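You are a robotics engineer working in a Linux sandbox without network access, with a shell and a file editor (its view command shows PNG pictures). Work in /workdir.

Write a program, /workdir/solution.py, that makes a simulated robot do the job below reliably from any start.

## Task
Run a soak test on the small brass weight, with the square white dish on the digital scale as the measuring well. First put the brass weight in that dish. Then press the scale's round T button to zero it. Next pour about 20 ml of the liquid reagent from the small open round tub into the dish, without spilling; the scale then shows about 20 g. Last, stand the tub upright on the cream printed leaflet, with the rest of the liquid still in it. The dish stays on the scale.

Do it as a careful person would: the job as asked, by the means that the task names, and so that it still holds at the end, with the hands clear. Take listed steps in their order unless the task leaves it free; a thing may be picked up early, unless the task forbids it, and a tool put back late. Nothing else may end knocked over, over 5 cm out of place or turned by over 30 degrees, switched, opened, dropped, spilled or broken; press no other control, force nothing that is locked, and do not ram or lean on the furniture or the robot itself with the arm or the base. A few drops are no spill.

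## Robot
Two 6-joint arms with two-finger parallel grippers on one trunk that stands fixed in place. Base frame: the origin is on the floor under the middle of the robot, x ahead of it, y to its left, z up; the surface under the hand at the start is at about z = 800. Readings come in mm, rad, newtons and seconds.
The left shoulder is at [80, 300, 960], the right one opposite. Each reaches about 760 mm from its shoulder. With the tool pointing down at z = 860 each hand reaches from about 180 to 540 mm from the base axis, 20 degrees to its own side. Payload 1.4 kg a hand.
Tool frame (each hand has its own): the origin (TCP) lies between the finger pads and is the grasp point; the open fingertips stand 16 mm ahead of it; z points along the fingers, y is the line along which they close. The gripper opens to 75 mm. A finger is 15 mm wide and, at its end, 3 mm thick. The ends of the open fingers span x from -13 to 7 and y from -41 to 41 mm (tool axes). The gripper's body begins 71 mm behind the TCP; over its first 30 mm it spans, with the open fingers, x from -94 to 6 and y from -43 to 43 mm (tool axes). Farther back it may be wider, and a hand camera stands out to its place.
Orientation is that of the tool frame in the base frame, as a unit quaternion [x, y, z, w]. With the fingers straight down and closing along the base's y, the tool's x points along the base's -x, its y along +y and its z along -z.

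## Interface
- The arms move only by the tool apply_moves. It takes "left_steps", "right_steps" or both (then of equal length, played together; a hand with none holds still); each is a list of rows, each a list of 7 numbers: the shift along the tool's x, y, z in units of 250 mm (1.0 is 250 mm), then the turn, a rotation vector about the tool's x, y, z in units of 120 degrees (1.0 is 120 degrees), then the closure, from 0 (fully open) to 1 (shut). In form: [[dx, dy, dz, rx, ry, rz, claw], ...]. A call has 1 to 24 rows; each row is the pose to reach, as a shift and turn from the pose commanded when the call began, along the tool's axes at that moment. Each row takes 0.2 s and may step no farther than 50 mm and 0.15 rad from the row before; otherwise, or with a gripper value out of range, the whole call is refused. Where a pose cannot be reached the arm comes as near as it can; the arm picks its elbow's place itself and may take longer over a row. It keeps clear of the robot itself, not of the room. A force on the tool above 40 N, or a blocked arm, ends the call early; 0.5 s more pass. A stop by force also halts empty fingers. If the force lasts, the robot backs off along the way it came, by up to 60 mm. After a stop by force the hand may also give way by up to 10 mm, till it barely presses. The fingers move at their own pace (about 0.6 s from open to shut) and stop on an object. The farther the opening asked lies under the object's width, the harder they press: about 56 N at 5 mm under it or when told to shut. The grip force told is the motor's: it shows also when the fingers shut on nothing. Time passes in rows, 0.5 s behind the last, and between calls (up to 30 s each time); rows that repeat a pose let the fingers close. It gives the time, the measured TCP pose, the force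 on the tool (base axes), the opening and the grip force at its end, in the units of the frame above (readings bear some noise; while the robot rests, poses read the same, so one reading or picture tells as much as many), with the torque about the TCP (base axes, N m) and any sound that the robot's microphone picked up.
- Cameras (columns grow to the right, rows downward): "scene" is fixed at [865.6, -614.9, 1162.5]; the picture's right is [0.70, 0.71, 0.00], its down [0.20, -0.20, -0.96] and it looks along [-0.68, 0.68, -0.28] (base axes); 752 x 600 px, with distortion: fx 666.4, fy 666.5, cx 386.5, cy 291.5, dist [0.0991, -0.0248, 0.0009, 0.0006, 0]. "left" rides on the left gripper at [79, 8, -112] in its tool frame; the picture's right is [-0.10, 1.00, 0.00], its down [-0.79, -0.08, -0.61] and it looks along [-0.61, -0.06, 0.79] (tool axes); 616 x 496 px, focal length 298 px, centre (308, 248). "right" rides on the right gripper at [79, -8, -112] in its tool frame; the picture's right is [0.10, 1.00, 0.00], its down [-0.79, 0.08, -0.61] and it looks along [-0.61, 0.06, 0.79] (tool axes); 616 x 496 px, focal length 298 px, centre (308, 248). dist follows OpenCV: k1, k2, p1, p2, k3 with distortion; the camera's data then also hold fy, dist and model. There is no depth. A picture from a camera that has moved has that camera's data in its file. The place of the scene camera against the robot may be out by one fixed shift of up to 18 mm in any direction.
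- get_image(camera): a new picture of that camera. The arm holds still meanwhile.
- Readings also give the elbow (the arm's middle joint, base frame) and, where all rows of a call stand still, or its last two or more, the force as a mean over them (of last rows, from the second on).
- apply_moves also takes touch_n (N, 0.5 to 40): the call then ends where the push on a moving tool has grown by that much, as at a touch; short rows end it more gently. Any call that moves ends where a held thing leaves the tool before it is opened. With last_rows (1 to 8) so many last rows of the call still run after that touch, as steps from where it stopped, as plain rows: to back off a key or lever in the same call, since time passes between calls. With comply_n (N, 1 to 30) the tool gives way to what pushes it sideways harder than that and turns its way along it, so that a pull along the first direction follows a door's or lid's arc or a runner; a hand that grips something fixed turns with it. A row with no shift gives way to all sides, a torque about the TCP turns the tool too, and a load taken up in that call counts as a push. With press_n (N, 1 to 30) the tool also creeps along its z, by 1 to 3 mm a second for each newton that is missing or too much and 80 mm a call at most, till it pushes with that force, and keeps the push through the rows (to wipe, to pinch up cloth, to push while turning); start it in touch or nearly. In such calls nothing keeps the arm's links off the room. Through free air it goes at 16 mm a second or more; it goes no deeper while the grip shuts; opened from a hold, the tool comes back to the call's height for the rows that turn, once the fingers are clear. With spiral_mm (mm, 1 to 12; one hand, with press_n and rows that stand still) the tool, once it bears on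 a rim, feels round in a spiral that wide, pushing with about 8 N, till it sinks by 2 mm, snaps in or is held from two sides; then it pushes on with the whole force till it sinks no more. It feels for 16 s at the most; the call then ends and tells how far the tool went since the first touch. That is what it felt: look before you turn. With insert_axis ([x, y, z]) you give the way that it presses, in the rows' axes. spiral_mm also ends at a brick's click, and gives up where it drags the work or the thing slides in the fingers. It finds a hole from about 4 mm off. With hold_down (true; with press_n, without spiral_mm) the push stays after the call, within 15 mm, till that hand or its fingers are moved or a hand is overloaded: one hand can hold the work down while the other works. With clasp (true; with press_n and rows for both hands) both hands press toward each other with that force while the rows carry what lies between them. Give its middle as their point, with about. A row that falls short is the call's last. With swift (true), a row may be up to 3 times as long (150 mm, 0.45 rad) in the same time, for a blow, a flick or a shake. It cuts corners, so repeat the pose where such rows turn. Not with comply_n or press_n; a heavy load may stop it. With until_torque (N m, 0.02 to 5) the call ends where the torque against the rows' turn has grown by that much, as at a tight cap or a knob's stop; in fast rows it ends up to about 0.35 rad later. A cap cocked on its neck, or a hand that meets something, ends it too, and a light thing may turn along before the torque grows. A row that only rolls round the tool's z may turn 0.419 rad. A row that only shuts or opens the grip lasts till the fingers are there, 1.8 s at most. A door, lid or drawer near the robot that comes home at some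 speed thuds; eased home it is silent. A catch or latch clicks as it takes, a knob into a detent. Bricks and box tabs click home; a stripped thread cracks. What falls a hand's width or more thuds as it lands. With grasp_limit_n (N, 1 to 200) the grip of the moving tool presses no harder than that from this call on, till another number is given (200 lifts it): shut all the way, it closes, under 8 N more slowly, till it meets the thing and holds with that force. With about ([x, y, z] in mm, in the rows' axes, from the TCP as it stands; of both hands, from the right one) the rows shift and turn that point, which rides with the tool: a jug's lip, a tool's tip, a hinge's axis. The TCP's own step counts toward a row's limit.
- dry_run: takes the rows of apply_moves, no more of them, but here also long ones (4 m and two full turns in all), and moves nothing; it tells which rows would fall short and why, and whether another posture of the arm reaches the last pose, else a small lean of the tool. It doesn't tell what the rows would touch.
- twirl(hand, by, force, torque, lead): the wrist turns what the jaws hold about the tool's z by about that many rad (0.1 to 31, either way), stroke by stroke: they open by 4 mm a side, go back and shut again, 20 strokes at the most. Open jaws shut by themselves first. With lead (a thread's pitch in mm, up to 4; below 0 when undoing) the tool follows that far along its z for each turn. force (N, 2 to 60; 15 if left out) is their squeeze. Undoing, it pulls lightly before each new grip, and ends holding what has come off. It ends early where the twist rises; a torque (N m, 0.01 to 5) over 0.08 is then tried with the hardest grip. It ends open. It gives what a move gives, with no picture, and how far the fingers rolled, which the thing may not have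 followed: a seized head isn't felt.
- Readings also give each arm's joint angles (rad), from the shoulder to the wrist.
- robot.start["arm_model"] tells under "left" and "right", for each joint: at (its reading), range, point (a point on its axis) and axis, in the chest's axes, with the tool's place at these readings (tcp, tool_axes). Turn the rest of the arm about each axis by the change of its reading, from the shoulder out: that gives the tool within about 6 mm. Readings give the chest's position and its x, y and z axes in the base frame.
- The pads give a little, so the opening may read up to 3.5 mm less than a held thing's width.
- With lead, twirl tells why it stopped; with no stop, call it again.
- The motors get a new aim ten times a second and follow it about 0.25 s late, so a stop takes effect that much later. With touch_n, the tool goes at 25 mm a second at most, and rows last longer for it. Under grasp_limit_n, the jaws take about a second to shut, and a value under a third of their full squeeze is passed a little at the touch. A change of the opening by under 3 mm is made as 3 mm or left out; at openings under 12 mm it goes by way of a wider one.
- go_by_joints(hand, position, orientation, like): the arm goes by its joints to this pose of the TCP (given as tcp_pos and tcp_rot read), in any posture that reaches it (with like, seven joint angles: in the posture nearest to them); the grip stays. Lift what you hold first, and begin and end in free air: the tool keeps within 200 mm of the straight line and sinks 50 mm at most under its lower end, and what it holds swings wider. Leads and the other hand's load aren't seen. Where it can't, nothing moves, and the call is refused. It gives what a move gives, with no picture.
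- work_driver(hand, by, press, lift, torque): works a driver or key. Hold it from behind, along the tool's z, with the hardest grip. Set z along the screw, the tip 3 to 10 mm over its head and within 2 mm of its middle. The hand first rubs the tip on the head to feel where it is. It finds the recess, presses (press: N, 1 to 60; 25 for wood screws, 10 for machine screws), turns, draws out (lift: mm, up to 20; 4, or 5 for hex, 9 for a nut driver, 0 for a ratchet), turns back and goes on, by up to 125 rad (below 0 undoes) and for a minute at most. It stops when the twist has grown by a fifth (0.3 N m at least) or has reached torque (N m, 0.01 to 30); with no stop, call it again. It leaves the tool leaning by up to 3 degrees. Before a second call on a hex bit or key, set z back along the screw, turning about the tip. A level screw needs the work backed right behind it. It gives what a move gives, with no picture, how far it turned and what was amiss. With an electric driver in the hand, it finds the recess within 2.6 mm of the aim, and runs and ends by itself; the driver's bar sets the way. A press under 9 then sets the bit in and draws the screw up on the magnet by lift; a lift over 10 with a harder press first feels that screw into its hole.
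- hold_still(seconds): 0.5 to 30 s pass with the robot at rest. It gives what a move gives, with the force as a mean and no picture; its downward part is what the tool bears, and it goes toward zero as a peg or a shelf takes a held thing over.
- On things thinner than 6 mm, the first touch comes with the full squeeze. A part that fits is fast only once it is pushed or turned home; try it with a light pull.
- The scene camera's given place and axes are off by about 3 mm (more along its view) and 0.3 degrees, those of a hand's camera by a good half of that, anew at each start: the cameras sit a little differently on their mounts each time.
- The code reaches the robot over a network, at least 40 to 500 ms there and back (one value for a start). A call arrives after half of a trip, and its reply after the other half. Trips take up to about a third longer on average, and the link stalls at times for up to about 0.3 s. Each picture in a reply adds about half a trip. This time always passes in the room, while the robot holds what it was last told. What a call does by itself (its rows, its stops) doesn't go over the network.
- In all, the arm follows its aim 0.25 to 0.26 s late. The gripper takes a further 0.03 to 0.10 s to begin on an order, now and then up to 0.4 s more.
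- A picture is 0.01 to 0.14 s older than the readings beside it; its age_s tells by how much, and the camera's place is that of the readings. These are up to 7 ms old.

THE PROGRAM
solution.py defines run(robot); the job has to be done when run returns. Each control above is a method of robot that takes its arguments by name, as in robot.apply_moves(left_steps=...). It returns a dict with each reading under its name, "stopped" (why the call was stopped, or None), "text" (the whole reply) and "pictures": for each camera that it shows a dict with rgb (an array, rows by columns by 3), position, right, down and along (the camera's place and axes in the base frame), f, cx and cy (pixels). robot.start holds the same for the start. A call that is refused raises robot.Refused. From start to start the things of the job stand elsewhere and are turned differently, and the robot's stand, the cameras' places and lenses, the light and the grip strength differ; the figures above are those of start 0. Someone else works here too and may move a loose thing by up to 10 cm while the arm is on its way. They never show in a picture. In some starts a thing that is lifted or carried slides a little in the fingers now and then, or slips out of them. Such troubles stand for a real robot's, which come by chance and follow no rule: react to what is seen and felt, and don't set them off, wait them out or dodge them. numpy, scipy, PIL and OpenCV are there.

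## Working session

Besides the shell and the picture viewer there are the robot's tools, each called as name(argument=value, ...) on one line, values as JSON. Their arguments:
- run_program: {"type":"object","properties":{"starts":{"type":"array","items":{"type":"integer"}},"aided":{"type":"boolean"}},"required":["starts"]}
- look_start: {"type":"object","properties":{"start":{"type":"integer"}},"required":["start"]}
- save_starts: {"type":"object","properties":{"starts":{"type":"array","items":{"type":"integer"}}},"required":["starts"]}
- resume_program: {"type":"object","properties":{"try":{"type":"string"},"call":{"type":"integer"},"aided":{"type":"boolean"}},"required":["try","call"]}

Start 0 reads:
clock: 0.0
left_tcp_pos: [397.6, 299.9, 885.6]
left_tcp_rot: [0.004, 1.0, 0.004, 0.002]
left_force: [0.0, -0.3, -1.5]
left_ft_torque: [0.05, -0.02, -0.03]
left_width: 75.1
left_finger_force: 0.0
left_joint angles: [0.005, 0.466, 0.0, 1.627, 1.047, 1.578, -0.003]
left_elbow: [198.0, 299.3, 1195.8]
right_tcp_pos: [396.5, -302.3, 884.3]
right_tcp_rot: [0.0, 1.0, -0.001, 0.0]
right_force: [0.3, -0.6, 0.2]
right_ft_torque: [-0.03, 0.01, 0.0]
right_width: 75.1
right_finger_force: 0.0
right_joint angles: [-0.005, 0.466, 0.0, 1.63, 1.045, 1.573, -0.005]
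right_elbow: [199.0, -301.1, 1195.9]
chest position: [-0.1, 0.1, 960.0]
chest axes: [[1.0, 0.0, 0.0], [0.0, 1.0, 0.0], [0.0, 0.0, 1.0]]
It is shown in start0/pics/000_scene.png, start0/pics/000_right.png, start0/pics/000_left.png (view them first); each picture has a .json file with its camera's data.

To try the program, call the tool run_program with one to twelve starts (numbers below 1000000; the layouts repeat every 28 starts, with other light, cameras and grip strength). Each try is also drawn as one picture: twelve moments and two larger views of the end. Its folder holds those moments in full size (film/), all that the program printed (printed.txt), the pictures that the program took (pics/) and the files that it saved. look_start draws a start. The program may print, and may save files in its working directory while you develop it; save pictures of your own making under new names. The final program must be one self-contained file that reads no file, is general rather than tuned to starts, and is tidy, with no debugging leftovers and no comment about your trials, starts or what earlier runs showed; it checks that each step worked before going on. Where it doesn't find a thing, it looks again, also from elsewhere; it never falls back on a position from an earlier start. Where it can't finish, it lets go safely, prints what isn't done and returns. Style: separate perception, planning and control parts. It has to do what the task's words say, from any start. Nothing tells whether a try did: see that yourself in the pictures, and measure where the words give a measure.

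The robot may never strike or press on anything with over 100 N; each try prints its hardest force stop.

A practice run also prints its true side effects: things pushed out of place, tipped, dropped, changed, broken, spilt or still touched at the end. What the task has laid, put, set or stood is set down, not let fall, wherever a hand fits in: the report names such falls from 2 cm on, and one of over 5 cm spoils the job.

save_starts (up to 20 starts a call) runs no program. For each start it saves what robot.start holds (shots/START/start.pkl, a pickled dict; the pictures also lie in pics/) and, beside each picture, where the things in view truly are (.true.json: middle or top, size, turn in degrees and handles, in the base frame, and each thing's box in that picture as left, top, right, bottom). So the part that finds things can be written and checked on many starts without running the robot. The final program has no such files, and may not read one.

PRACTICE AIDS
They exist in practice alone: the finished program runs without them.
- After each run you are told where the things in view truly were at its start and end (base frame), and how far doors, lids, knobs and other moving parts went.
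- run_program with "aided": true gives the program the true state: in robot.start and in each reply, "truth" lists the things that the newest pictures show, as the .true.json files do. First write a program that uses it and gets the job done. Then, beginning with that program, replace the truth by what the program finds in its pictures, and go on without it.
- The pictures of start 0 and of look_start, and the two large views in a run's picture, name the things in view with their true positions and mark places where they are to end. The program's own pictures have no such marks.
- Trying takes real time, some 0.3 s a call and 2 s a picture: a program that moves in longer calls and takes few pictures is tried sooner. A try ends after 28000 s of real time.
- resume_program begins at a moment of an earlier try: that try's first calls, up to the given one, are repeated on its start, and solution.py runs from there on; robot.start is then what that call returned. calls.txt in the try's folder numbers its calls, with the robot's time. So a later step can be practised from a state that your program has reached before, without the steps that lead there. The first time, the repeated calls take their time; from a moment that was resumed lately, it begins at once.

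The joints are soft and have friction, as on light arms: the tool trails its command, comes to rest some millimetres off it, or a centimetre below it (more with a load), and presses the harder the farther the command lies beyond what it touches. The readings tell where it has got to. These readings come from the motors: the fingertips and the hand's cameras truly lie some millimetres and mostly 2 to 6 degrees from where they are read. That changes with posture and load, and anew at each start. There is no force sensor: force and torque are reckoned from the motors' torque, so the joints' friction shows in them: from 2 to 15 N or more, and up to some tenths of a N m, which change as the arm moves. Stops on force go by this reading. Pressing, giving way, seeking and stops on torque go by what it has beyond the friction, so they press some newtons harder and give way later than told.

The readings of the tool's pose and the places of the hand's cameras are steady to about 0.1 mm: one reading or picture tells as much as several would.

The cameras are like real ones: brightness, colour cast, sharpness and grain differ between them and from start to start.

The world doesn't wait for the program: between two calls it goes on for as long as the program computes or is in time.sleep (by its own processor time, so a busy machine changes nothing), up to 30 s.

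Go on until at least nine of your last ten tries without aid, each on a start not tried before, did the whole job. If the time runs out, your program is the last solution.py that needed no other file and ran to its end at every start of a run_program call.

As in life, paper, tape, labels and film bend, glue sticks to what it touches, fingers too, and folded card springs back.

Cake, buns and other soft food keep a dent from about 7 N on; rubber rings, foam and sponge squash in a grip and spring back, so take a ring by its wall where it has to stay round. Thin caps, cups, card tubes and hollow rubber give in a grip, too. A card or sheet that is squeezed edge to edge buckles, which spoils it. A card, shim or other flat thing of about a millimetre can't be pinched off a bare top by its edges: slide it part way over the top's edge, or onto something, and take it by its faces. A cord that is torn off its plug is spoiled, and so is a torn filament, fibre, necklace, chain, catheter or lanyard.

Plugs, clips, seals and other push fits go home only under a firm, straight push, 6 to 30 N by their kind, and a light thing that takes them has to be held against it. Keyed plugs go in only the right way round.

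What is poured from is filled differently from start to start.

```bash
cd /workdir; ls -laR . | head -50; cat start0/pics/*.json; nproc; free -g; python3 -c "import cv2,scipy,numpy,sys;print(cv2.__version__,scipy.__version__,numpy.__version__,sys.version)"; pip list 2>/dev/null
```

```text
.:
total 16
drwxr-xr-x  4 agent agent 4096 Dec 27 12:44 .
drwxr-xr-x 22 root  root  4096 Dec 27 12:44 ..
drwxr-xr-x  2 agent agent 4096 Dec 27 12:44 pics
drwxr-xr-x  3 agent agent 4096 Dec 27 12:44 start0

./pics:
total 8
drwxr-xr-x 2 agent agent 4096 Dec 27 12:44 .
drwxr-xr-x 4 agent agent 4096 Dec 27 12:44 ..

./start0:
total 12
drwxr-xr-x 3 agent agent 4096 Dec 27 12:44 .
drwxr-xr-x 4 agent agent 4096 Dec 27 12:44 ..
drwxr-xr-x 2 agent agent 4096 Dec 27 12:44 pics

./start0/pics:
total 1260
drwxr-xr-x 2 agent agent   4096 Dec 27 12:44 .
drwxr-xr-x 3 agent agent   4096 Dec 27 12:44 ..
-rw-r--r-- 1 agent agent    193 Jan  1  1970 000_left.json
-rw-r--r-- 1 agent agent 354422 Jan  1  1970 000_left.png
-rw-r--r-- 1 agent agent    197 Jan  1  1970 000_right.json
-rw-r--r-- 1 agent agent 335272 Jan  1  1970 000_right.png
-rw-r--r-- 1 agent agent    274 Jan  1  1970 000_scene.json
-rw-r--r-- 1 agent agent 576276 Jan  1  1970 000_scene.png
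{"position": [319.3, 308.2, 998.2], "right": [0.1071, 0.9943, 0.0073], "down": [0.785, -0.0891, 0.6131], "along": [0.6102, -0.06, -0.7899], "f": 297.9, "cx": 308.0, "cy": 248.0, "age_s": 0.021}{"position": [317.1, -309.6, 997.3], "right": [-0.0952, 0.9954, -0.0031], "down": [0.7881, 0.0773, 0.6107], "along": [0.6081, 0.0558, -0.7918], "f": 297.9, "cx": 308.0, "cy": 248.0, "age_s": 0.046}{"position": [865.6, -614.9, 1162.5], "right": [0.7034, 0.7108, 0.0], "down": [0.1984, -0.1963, -0.9603], "along": [-0.6826, 0.6754, -0.2791], "f": 666.4, "cx": 386.5, "cy": 291.5, "fy": 666.5, "dist": [0.0991, -0.0248, 0.0009, 0.0006, 0], "model": "radial", "age_s": 0.014}2
               total        used        free      shared  buff/cache   available
Mem:               3           0           3           0           0           3
Swap:              0           0           0
4.12.0 1.16.1 2.3.5 3.13.15 (main, Aug  5 2026, 12:25:43) [GCC 15.3.0]
```

View /workdir/start0/pics/000_scene.png

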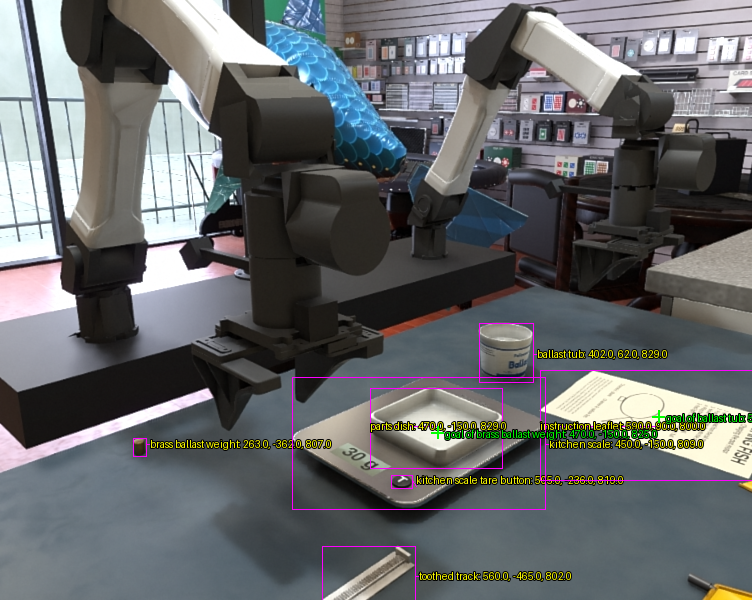

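View /workdir/start0/pics/000_right.png

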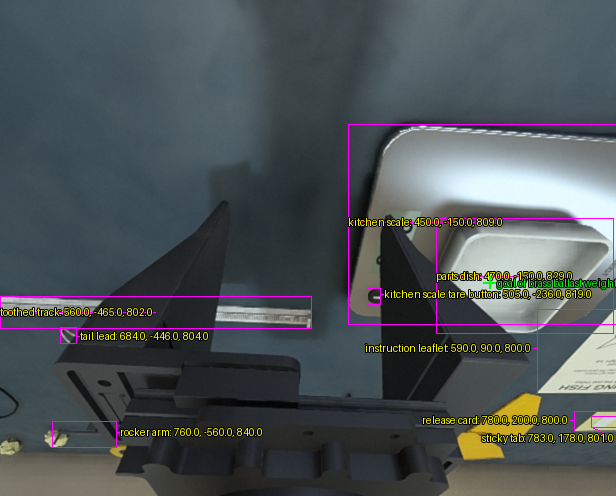

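View /workdir/start0/pics/000_left.png

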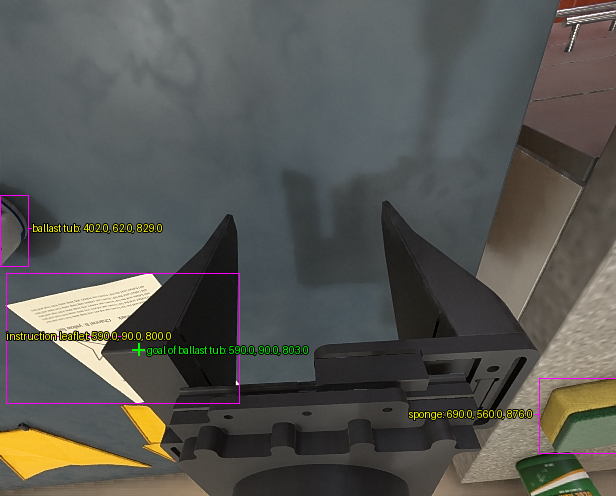

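save_starts(starts=[0,1,2,3,4,5,6,7,8,9,10,11,12,13,14,15,16,17,18,19])

```text
shots/0: start.pkl, pics/000_scene.true.json, pics/000_right.true.json, pics/000_left.true.json
shots/1: start.pkl, pics/000_scene.true.json, pics/000_right.true.json, pics/000_left.true.json
shots/2: start.pkl, pics/000_scene.true.json, pics/000_right.true.json, pics/000_left.true.json
shots/3: start.pkl, pics/000_scene.true.json, pics/000_right.true.json, pics/000_left.true.json
shots/4: start.pkl, pics/000_scene.true.json, pics/000_right.true.json, pics/000_left.true.json
shots/5: start.pkl, pics/000_scene.true.json, pics/000_right.true.json, pics/000_left.true.json
shots/6: start.pkl, pics/000_scene.true.json, pics/000_right.true.json, pics/000_left.true.json
shots/7: start.pkl, pics/000_scene.true.json, pics/000_right.true.json, pics/000_left.true.json
shots/8: start.pkl, pics/000_scene.true.json, pics/000_right.true.json, pics/000_left.true.json
shots/9: start.pkl, pics/000_scene.true.json, pics/000_right.true.json, pics/000_left.true.json
shots/10: start.pkl, pics/000_scene.true.json, pics/000_right.true.json, pics/000_left.true.json
shots/11: start.pkl, pics/000_scene.true.json, pics/000_right.true.json, pics/000_left.true.json
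shots/12: start.pkl, pics/000_scene.true.json, pics/000_right.true.json, pics/000_left.true.json
shots/13: start.pkl, pics/000_scene.true.json, pics/000_right.true.json, pics/000_left.true.json
shots/14: start.pkl, pics/000_scene.true.json, pics/000_right.true.json, pics/000_left.true.json
shots/15: start.pkl, pics/000_scene.true.json, pics/000_right.true.json, pics/000_left.true.json
shots/16: start.pkl, pics/000_scene.true.json, pics/000_right.true.json, pics/000_left.true.json
shots/17: start.pkl, pics/000_scene.true.json, pics/000_right.true.json, pics/000_left.true.json
shots/18: start.pkl, pics/000_scene.true.json, pics/000_right.true.json, pics/000_left.true.json
shots/19: start.pkl, pics/000_scene.true.json, pics/000_right.true.json, pics/000_left.true.json
```

```bash
cd /workdir; ls -R shots/0; cat shots/0/pics/000_scene.true.json; echo; python3 -c "
import pickle,numpy as np
s=pickle.load(open('shots/0/start.pkl','rb'))
for k,v in s.items():
    if k=='pictures':
        for c,p in v.items(): print(c,{a:(b if a!='rgb' else b.shape) for a,b in p.items()})
    else: print(k,repr(v))
"
```

```text
shots/0:
pics
start.pkl

shots/0/pics:
000_left.json
000_left.png
000_left.true.json
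000_right.json
000_right.png
000_right.true.json
000_scene.json
000_scene.png
000_scene.true.json
{"time_s": 0.0, "things": [{"name": "brass ballast weight", "centre": [263.0, -362.0, 807.0], "size": [11.0, 11.0, 14.0], "yaw": 31.0, "tilt": 0, "foot_top_z": [800.0, 814.0], "box": [133, 438, 146, 456]}, {"name": "parts dish", "centre": [470.0, -150.0, 829.0], "size": [100.0, 100.0, 22.0], "yaw": 0.0, "tilt": 0, "foot_top_z": [818.0, 840.0], "box": [370, 388, 502, 468]}, {"name": "kitchen scale tare button", "centre": [505.0, -236.0, 819.0], "handles": [[505.0, -236.0, 821.0]], "moves": "slides", "axis": [0.0, 0.0, -1.0], "now": -0.0, "shut_open": [0.0, 2.0], "box": [391, 475, 412, 488]}, {"name": "ballast tub", "centre": [402.0, 62.0, 829.0], "size": [67.0, 67.0, 57.0], "yaw": 85.0, "tilt": 0, "foot_top_z": [800.0, 857.0], "box": [479, 323, 533, 382]}, {"name": "instruction leaflet", "centre": [590.0, 90.0, 800.0], "corners": [[687.0, 176.0, 800.0], [478.0, 154.0, 800.0], [493.0, 4.0, 800.0], [702.0, 26.0, 800.0]], "top_z": 801.0, "own_corners": [[478.0, 154.0, 800.0], [493.0, 4.0, 800.0], [702.0, 26.0, 800.0], [687.0, 176.0, 800.0]], "lies_open": 1.0, "box": [540, 370, 781, 480]}, {"name": "kitchen scale", "centre": [450.0, -150.0, 809.0], "size": [170.0, 220.0, 18.0], "yaw": 0.0, "tilt": 0, "foot_top_z": [800.0, 818.0], "box": [292, 377, 545, 509]}, {"name": "toothed track", "centre": [560.0, -465.0, 802.0], "moves": "slides", "axis": [0.0, -1.0, 0.0], "now": -0.0, "shut_open": [-130.0, 140.0], "box": [322, 546, 415, 601]}, {"name": "tail lead", "centre": [684.0, -446.0, 804.0], "corners": [[714.0, -331.0, 801.0], [567.0, -505.0, 829.0], [619.0, -554.0, 801.0], [767.0, -393.0, 801.0]], "top_z": 830.0}, {"name": "sponge", "centre": [690.0, 560.0, 876.0], "corners": [[729.0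, 597.0, 863.0], [641.0, 582.0, 863.0], [651.0, 523.0, 863.0], [739.0, 538.0, 877.0]], "top_z": 892.0}, {"name": "release card", "centre": [780.0, 200.0, 800.0], "size": [70.0, 100.0, 1.0], "yaw": 8.0, "tilt": 0, "foot_top_z": [800.0, 801.0]}, {"name": "sticky tab", "centre": [783.0, 178.0, 801.0], "size": [40.0, 22.0, 0.0], "yaw": 8.0, "tilt": 0, "foot_top_z": [801.0, 801.0]}, {"name": "rocker arm", "centre": [760.0, -560.0, 840.0], "moves": "turns", "axis": [0.0, 1.0, 0.0], "pivot": [760.0, -560.0, 831.0], "now": -0.0, "shut_open": [0.0, 35.0]}]}
stopped None
text 'clock: 0.0\nleft_tcp_pos: [397.6, 299.9, 885.6]\nleft_tcp_rot: [0.004, 1.0, 0.004, 0.002]\nleft_force: [0.0, -0.3, -1.5]\nleft_ft_torque: [0.05, -0.02, -0.03]\nleft_width: 75.1\nleft_finger_force: 0.0\nleft_joint angles: [0.005, 0.466, 0.0, 1.627, 1.047, 1.578, -0.003]\nleft_elbow: [198.0, 299.3, 1195.8]\nright_tcp_pos: [396.5, -302.3, 884.3]\nright_tcp_rot: [0.0, 1.0, -0.001, 0.0]\nright_force: [0.3, -0.6, 0.2]\nright_ft_torque: [-0.03, 0.01, 0.0]\nright_width: 75.1\nright_finger_force: 0.0\nright_joint angles: [-0.005, 0.466, 0.0, 1.63, 1.045, 1.573, -0.005]\nright_elbow: [199.0, -301.1, 1195.9]\nchest position: [-0.1, 0.1, 960.0]\nchest axes: [[1.0, 0.0, 0.0], [0.0, 1.0, 0.0], [0.0, 0.0, 1.0]]'
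clock 0.0
left_tcp_pos [397.6, 299.9, 885.6]
left_tcp_rot [0.004, 1.0, 0.004, 0.002]
left_force [0.0, -0.3, -1.5]
left_ft_torque [0.05, -0.02, -0.03]
left_width 75.1
left_finger_force 0.0
left_joint angles [0.005, 0.466, 0.0, 1.627, 1.047, 1.578, -0.003]
left_elbow [198.0, 299.3, 1195.8]
right_tcp_pos [396.5, -302.3, 884.3]
right_tcp_rot [0.0, 1.0, -0.001, 0.0]
right_force [0.3, -0.6, 0.2]
right_ft_torque [-0.03, 0.01, 0.0]
right_width 75.1
right_finger_force 0.0
right_joint angles [-0.005, 0.466, 0.0, 1.63, 1.045, 1.573, -0.005]
right_elbow [199.0, -301.1, 1195.9]
chest position [-0.1, 0.1, 960.0]
chest axes [[1.0, 0.0, 0.0], [0.0, 1.0, 0.0], [0.0, 0.0, 1.0]]
scene {'position': array([ 865.6, -614.9, 1162.5]), 'right': array([0.7034, 0.7108, 0.    ]), 'down': array([ 0.1984, -0.1963, -0.9603]), 'along': array([-0.6826,  0.6754, -0.2791]), 'f': 666.4, 'cx': 386.5, 'cy': 291.5, 'fy': 666.5, 'dist': array([ 0.0991, -0.0248,  0.0009,  0.0006,  0.    ]), 'model': 'radial', 'age_s': 0.014, 'rgb': (600, 752, 3)}
right {'position': array([ 317.1, -309.6,  997.3]), 'right': array([-0.0952,  0.9954, -0.0031]), 'down': array([0.7881, 0.0773, 0.6107]), 'along': array([ 0.6081,  0.0558, -0.7918]), 'f': 297.9, 'cx': 308.0, 'cy': 248.0, 'age_s': 0.046, 'rgb': (496, 616, 3)}
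left {'position': array([319.3, 308.2, 998.2]), 'right': array([0.1071, 0.9943, 0.0073]), 'down': array([ 0.785 , -0.0891,  0.6131]), 'along': array([ 0.6102, -0.06  , -0.7899]), 'f': 297.9, 'cx': 308.0, 'cy': 248.0, 'age_s': 0.021, 'rgb': (496, 616, 3)}
arm_model {'left': {'at': [0.00489, 0.46548, 0.0, 1.62647, 1.04685, 1.57848, -0.00349], 'range': [[-2.58309, 3.01942], [-1.53589, 2.05949], [0.0, 0.0], [0.03491, 3.05433], [-1.53589, 1.53589], [0.03491, 3.10669], [-2.05949, 2.05949]], 'point': [[60.0, 300.0, -40.9], [80.0, 299.9, 0.0], [80.0, 299.9, 0.0], [198.5, 299.3, 235.9], [440.8, 298.1, 166.0], [480.5, 298.0, 92.1], [441.1, 298.4, 56.7]], 'axis': [[0.0, 0.0, -1.0], [0.0049, 1.0, 0.0], [0.0, 0.0, 0.0], [0.0049, 1.0, 0.0], [0.0049, 1.0, 0.0], [1.0, -0.0049, 0.0028], [-0.0028, -0.0077, 1.0]], 'slides': [False, False, False, False, False, False, False], 'tcp': [397.5, 299.8, -74.4], 'tool_axes': [[-1.0, 0.0083, -0.0028], [0.0083, 0.9999, 0.0077], [0.0028, 0.0077, -1.0]]}, 'right': {'at': [-0.00524, 0.46635, 0.0, 1.62996, 1.04563, 1.57324, -0.00436], 'range': [[-2.58309, 3.01942], [-1.53589, 2.05949], [0.0, 0.0], [0.03491, 3.05433], [-1.53589, 1.53589], [0.03491, 3.10669], [-2.05949, 2.05949]], 'point': [[60.0, -300.0, -40.9], [80.0, -300.1, 0.0], [80.0, -300.1, 0.0], [198.7, -300.7, 235.8], [440.7, -301.9, 164.8], [480.2, -302.2, 90.8], [440.7, -302.1, 55.5]], 'axis': [[0.0, 0.0, 1.0], [0.0052, 1.0, 0.0], [0.0, 0.0, 0.0], [0.0052, 1.0, 0.0], [0.0052, 1.0, 0.0], [-1.0, 0.0052, 0.0004], [-0.0004, -0.0025, -1.0]], 'slides': [False, False, False, False, False, False, False], 'tcp': [396.6, -302.4, -75.5], 'tool_axes': [[-1.0, 0.0007, 0.0004], [0.0007, 1.0, -0.0025], [-0.0004, -0.0025, -1.0]]}}
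```

save_starts(starts=[20,21,22,23,24,25,26,27,28,29,30,31,32,33,34,35,36,37,38,39])

```text
shots/20: start.pkl, pics/000_scene.true.json, pics/000_right.true.json, pics/000_left.true.json
shots/21: start.pkl, pics/000_scene.true.json, pics/000_right.true.json, pics/000_left.true.json
shots/22: start.pkl, pics/000_scene.true.json, pics/000_right.true.json, pics/000_left.true.json
shots/23: start.pkl, pics/000_scene.true.json, pics/000_right.true.json, pics/000_left.true.json
shots/24: start.pkl, pics/000_scene.true.json, pics/000_right.true.json, pics/000_left.true.json
shots/25: start.pkl, pics/000_scene.true.json, pics/000_right.true.json, pics/000_left.true.json
shots/26: start.pkl, pics/000_scene.true.json, pics/000_right.true.json, pics/000_left.true.json
shots/27: start.pkl, pics/000_scene.true.json, pics/000_right.true.json, pics/000_left.true.json
shots/28: start.pkl, pics/000_scene.true.json, pics/000_right.true.json, pics/000_left.true.json
shots/29: start.pkl, pics/000_scene.true.json, pics/000_right.true.json, pics/000_left.true.json
shots/30: start.pkl, pics/000_scene.true.json, pics/000_right.true.json, pics/000_left.true.json
shots/31: start.pkl, pics/000_scene.true.json, pics/000_right.true.json, pics/000_left.true.json
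shots/32: start.pkl, pics/000_scene.true.json, pics/000_right.true.json, pics/000_left.true.json
shots/33: start.pkl, pics/000_scene.true.json, pics/000_right.true.json, pics/000_left.true.json
shots/34: start.pkl, pics/000_scene.true.json, pics/000_right.true.json, pics/000_left.true.json
shots/35: start.pkl, pics/000_scene.true.json, pics/000_right.true.json, pics/000_left.true.json
shots/36: start.pkl, pics/000_scene.true.json, pics/000_right.true.json, pics/000_left.true.json
shots/37: start.pkl, pics/000_scene.true.json, pics/000_right.true.json, pics/000_left.true.json
shots/38: start.pkl, pics/000_scene.true.json, pics/000_right.true.json, pics/000_left.true.json
shots/39: start.pkl, pics/000_scene.true.json, pics/000_right.true.json, pics/000_left.true.json
```

```bash
cd /workdir; cat > tab.py <<'E'
import json,pickle,sys,os
import numpy as np
for s in range(40):
    if not os.path.exists(f'shots/{s}'): continue
    T={}
    for c in ['left','right','scene']:
        for t in json.load(open(f'shots/{s}/pics/000_{c}.true.json'))['things']: T[t['name']]=t
    st=pickle.load(open(f'shots/{s}/start.pkl','rb'))
    def g(n,k='centre'):
        return T.get(n,{}).get(k)
    def f(v): return None if v is None else [int(x) for x in v]
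    print(s,'W',f(g('brass ballast weight')),f(g('brass ballast weight','size')),'D',f(g('parts dish')),g('parts dish','yaw'),'S',f(g('kitchen scale')),g('kitchen scale','yaw'),'B',f(g('kitchen scale tare button')),'T',f(g('ballast tub')),f(g('ballast tub','size')),'L',f(g('instruction leaflet')),'cam',st['pictures']['scene']['position'])
E
python3 tab.py
python3 -c "
from PIL import Image
for k in range(5):
    im=Image.new('RGB',(1504,1200))
    for i in range(4):
        im.paste(Image.open(f'shots/{k*4+i}/pics/000_scene.png'),(752*(i%2),600*(i//2)))
    im.save(f'pics/m{k}.png')
"
```

```text
0 W [263, -362, 807] [11, 11, 14] D [470, -150, 829] 0.0 S [450, -150, 809] 0.0 B [505, -236, 819] T [402, 62, 829] [67, 67, 57] L [590, 90, 800] cam [ 865.6 -614.9 1162.5]
1 W [587, -299, 807] [11, 11, 14] D [570, -150, 829] 0.0 S None None B [605, -236, 819] T [512, 133, 829] [67, 67, 57] L [690, 90, 800] cam [ 676.8  -48.2 1881.9]
2 W [328, -285, 807] [11, 11, 14] D [470, -100, 829] 0.0 S [450, -100, 809] 0.0 B [505, -186, 819] T [299, 137, 829] [67, 67, 57] L [590, 140, 800] cam [  90.9  170.9 1720.3]
3 W [500, -351, 807] [11, 11, 14] D [520, -150, 829] 0.0 S None None B [555, -236, 819] T [357, 37, 829] [67, 67, 57] L [640, 90, 800] cam [ 315.5 -401.  1846.9]
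4 W [446, -242, 807] [11, 11, 14] D [570, 0, 829] 0.0 S [550, 0, 809] 0.0 B [605, -86, 819] T [352, 115, 829] [67, 67, 57] L [690, 240, 800] cam [ 934.3 -529.5 1395.4]
5 W [271, -328, 807] [11, 11, 14] D [520, -150, 829] 0.0 S [500, -150, 809] 0.0 B [555, -236, 819] T [419, 114, 829] [67, 67, 57] L [640, 90, 800] cam [ 706.3 -759.7 1106.7]
6 W [525, -421, 807] [11, 11, 14] D [570, -150, 829] 0.0 S None None B [605, -236, 819] T [503, 98, 829] [67, 67, 57] L [690, 90, 800] cam [ 293.9 -116.7 1891.9]
7 W [407, -377, 807] [11, 11, 14] D [520, -150, 829] 0.0 S [500, -150, 809] 0.0 B [555, -236, 819] T [391, 89, 829] [67, 67, 57] L [640, 90, 800] cam [ 815.4 -718.9 1152.4]
8 W [305, -176, 807] [11, 11, 14] D [520, -50, 829] 0.0 S [500, -50, 809] 0.0 B [555, -136, 819] T [313, 141, 829] [67, 67, 57] L [640, 190, 800] cam [ 120.6 -155.4 1765.1]
9 W [372, -176, 807] [11, 11, 14] D [520, -50, 829] 0.0 S [500, -50, 809] 0.0 B [555, -136, 819] T [301, 126, 829] [67, 67, 57] L [640, 190, 800] cam [ 770.3 -698.9 1121.3]
10 W [298, -379, 807] [11, 11, 14] D [470, -200, 829] 0.0 S [450, -200, 809] 0.0 B [505, -286, 819] T [355, -19, 829] [67, 67, 57] L [590, 40, 800] cam [ 857.4 -586.  1289.8]
11 W [447, -339, 807] [11, 11, 14] D [520, -150, 829] 0.0 S [500, -150, 809] 0.0 B [555, -236, 819] T [377, 32, 829] [67, 67, 57] L [640, 90, 800] cam [ 394.9 -797.8 1194.4]
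12 W [446, -239, 807] [11, 11, 14] D [570, -150, 829] 0.0 S [550, -150, 809] 0.0 B [605, -236, 819] T [522, 23, 829] [67, 67, 57] L [690, 90, 800] cam [ 865.9 -567.7 1272.8]
13 W [431, -353, 807] [11, 11, 14] D [470, -200, 829] 0.0 S [450, -200, 809] 0.0 B [505, -286, 819] T [279, -94, 829] [67, 67, 57] L [590, 40, 800] cam [ 846.1 -512.  1384.9]
14 W [406, -399, 807] [11, 11, 14] D [520, -150, 829] 0.0 S [500, -150, 809] 0.0 B [555, -236, 819] T [342, 89, 829] [67, 67, 57] L [640, 90, 800] cam [ 875.5 -663.3 1218. ]
15 W [475, -461, 807] [11, 11, 14] D [520, -200, 829] 0.0 S [500, -200, 809] 0.0 B [555, -286, 819] T [424, 125, 829] [67, 67, 57] L [640, 40, 800] cam [ 738.9 -835.5 1234.6]
16 W [359, -381, 807] [11, 11, 14] D [520, -150, 829] 0.0 S [500, -150, 809] 0.0 B [555, -236, 819] T [470, 30, 829] [67, 67, 57] L [640, 90, 800] cam [ 630.6 -758.  1296. ]
17 W [330, -399, 807] [11, 11, 14] D [570, -200, 829] 0.0 S [550, -200, 809] 0.0 B [605, -286, 819] T [504, -25, 829] [67, 67, 57] L [690, 40, 800] cam [ 735.5 -808.2 1123.4]
18 W [310, -359, 807] [11, 11, 14] D [520, -150, 829] 0.0 S [500, -150, 809] 0.0 B [555, -236, 819] T [459, 172, 829] [67, 67, 57] L [640, 90, 800] cam [ 137.5   48.3 1793.2]
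19 W [360, -289, 807] [11, 11, 14] D [520, -100, 829] 0.0 S [500, -100, 809] 0.0 B [555, -186, 819] T [456, 112, 829] [67, 67, 57] L [640, 140, 800] cam [ 523.3 -784.9 1100.5]
20 W [464, -419, 807] [11, 11, 14] D [470, -200, 829] 0.0 S None None B [505, -286, 819] T [278, -117, 829] [67, 67, 57] L [590, 40, 800] cam [ 690.8 -850.  1433. ]
21 W [307, -368, 807] [11, 11, 14] D [520, -150, 829] 0.0 S [500, -150, 809] 0.0 B [555, -236, 819] T [389, 44, 829] [67, 67, 57] L [640, 90, 800] cam [ 669.5 -786.2 1162.5]
22 W [369, -298, 807] [11, 11, 14] D [520, -200, 829] 0.0 S [500, -200, 809] 0.0 B [555, -286, 819] T [355, 24, 829] [67, 67, 57] L [640, 40, 800] cam [ 428.5 -798.1 1103.6]
23 W [436, -397, 807] [11, 11, 14] D [520, -150, 829] 0.0 S [500, -150, 809] 0.0 B [555, -236, 819] T [477, 153, 829] [67, 67, 57] L [640, 90, 800] cam [ 865.3 -703.6 1212.7]
24 W [342, -254, 807] [11, 11, 14] D [520, -150, 829] 0.0 S [500, -150, 809] 0.0 B [555, -236, 819] T [390, 117, 829] [67, 67, 57] L [640, 90, 800] cam [ 783.7 -629.4 1195.8]
25 W [350, -350, 807] [11, 11, 14] D [520, -150, 829] 0.0 S [500, -150, 809] 0.0 B [555, -236, 819] T [379, 129, 829] [67, 67, 57] L [640, 90, 800] cam [ 913.7 -566.6 1280.1]
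26 W [492, -384, 807] [11, 11, 14] D [520, -150, 829] 0.0 S None None B [555, -236, 819] T [442, 58, 829] [67, 67, 57] L [640, 90, 800] cam [ 732.8 -839.6 1468.5]
27 W [305, -131, 807] [11, 11, 14] D [520, -50, 829] 0.0 S [500, -50, 809] 0.0 B [555, -136, 819] T [340, 111, 829] [67, 67, 57] L [640, 190, 800] cam [ 333.3  296.9 1758.5]
28 W [263, -362, 807] [11, 11, 14] D [470, -150, 829] 0.0 S [450, -150, 809] 0.0 B [505, -236, 819] T [402, 62, 829] [67, 67, 57] L [590, 90, 800] cam [ 740.  -719.6 1140.9]
29 W [587, -299, 807] [11, 11, 14] D [570, -150, 829] 0.0 S None None B [605, -236, 819] T [512, 133, 829] [67, 67, 57] L [690, 90, 800] cam [ 203.3   40.6 1846.2]
30 W [328, -285, 807] [11, 11, 14] D [470, -100, 829] 0.0 S [450, -100, 809] 0.0 B [505, -186, 819] T [299, 137, 829] [67, 67, 57] L [590, 140, 800] cam [ 787.7 -615.  1135.1]
31 W [500, -351, 807] [11, 11, 14] D [520, -150, 829] 0.0 S None None B [555, -236, 819] T [357, 37, 829] [67, 67, 57] L [640, 90, 800] cam [ 749.5 -911.  1276. ]
32 W [446, -242, 807] [11, 11, 14] D [570, 0, 829] 0.0 S [550, 0, 809] 0.0 B [605, -86, 819] T [352, 115, 829] [67, 67, 57] L [690, 240, 800] cam [ 899.5 -677.8 1106. ]
33 W [271, -328, 807] [11, 11, 14] D [520, -150, 829] 0.0 S [500, -150, 809] 0.0 B [555, -236, 819] T [419, 114, 829] [67, 67, 57] L [640, 90, 800] cam [ 859.2 -655.  1131.5]
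34 W [525, -421, 807] [11, 11, 14] D [570, -150, 829] 0.0 S None None B [605, -236, 819] T [503, 98, 829] [67, 67, 57] L [690, 90, 800] cam [ 850.5 -807.5 1502.7]
35 W [407, -377, 807] [11, 11, 14] D [520, -150, 829] 0.0 S [500, -150, 809] 0.0 B [555, -236, 819] T [391, 89, 829] [67, 67, 57] L [640, 90, 800] cam [ 821.9 -666.7 1286.6]
36 W [305, -176, 807] [11, 11, 14] D [520, -50, 829] 0.0 S [500, -50, 809] 0.0 B [555, -136, 819] T [313, 141, 829] [67, 67, 57] L [640, 190, 800] cam [ 555.4  217.2 1756.6]
37 W [372, -176, 807] [11, 11, 14] D [520, -50, 829] 0.0 S [500, -50, 809] 0.0 B [555, -136, 819] T [301, 126, 829] [67, 67, 57] L [640, 190, 800] cam [ 828.2 -647.1 1169.6]
38 W [298, -379, 807] [11, 11, 14] D [470, -200, 829] 0.0 S [450, -200, 809] 0.0 B [505, -286, 819] T [355, -19, 829] [67, 67, 57] L [590, 40, 800] cam [ 790.  -705.5 1110.8]
39 W [447, -339, 807] [11, 11, 14] D [520, -150, 829] 0.0 S [500, -150, 809] 0.0 B [555, -236, 819] T [377, 32, 829] [67, 67, 57] L [640, 90, 800] cam [ 896.4 -602.  1207.7]
```

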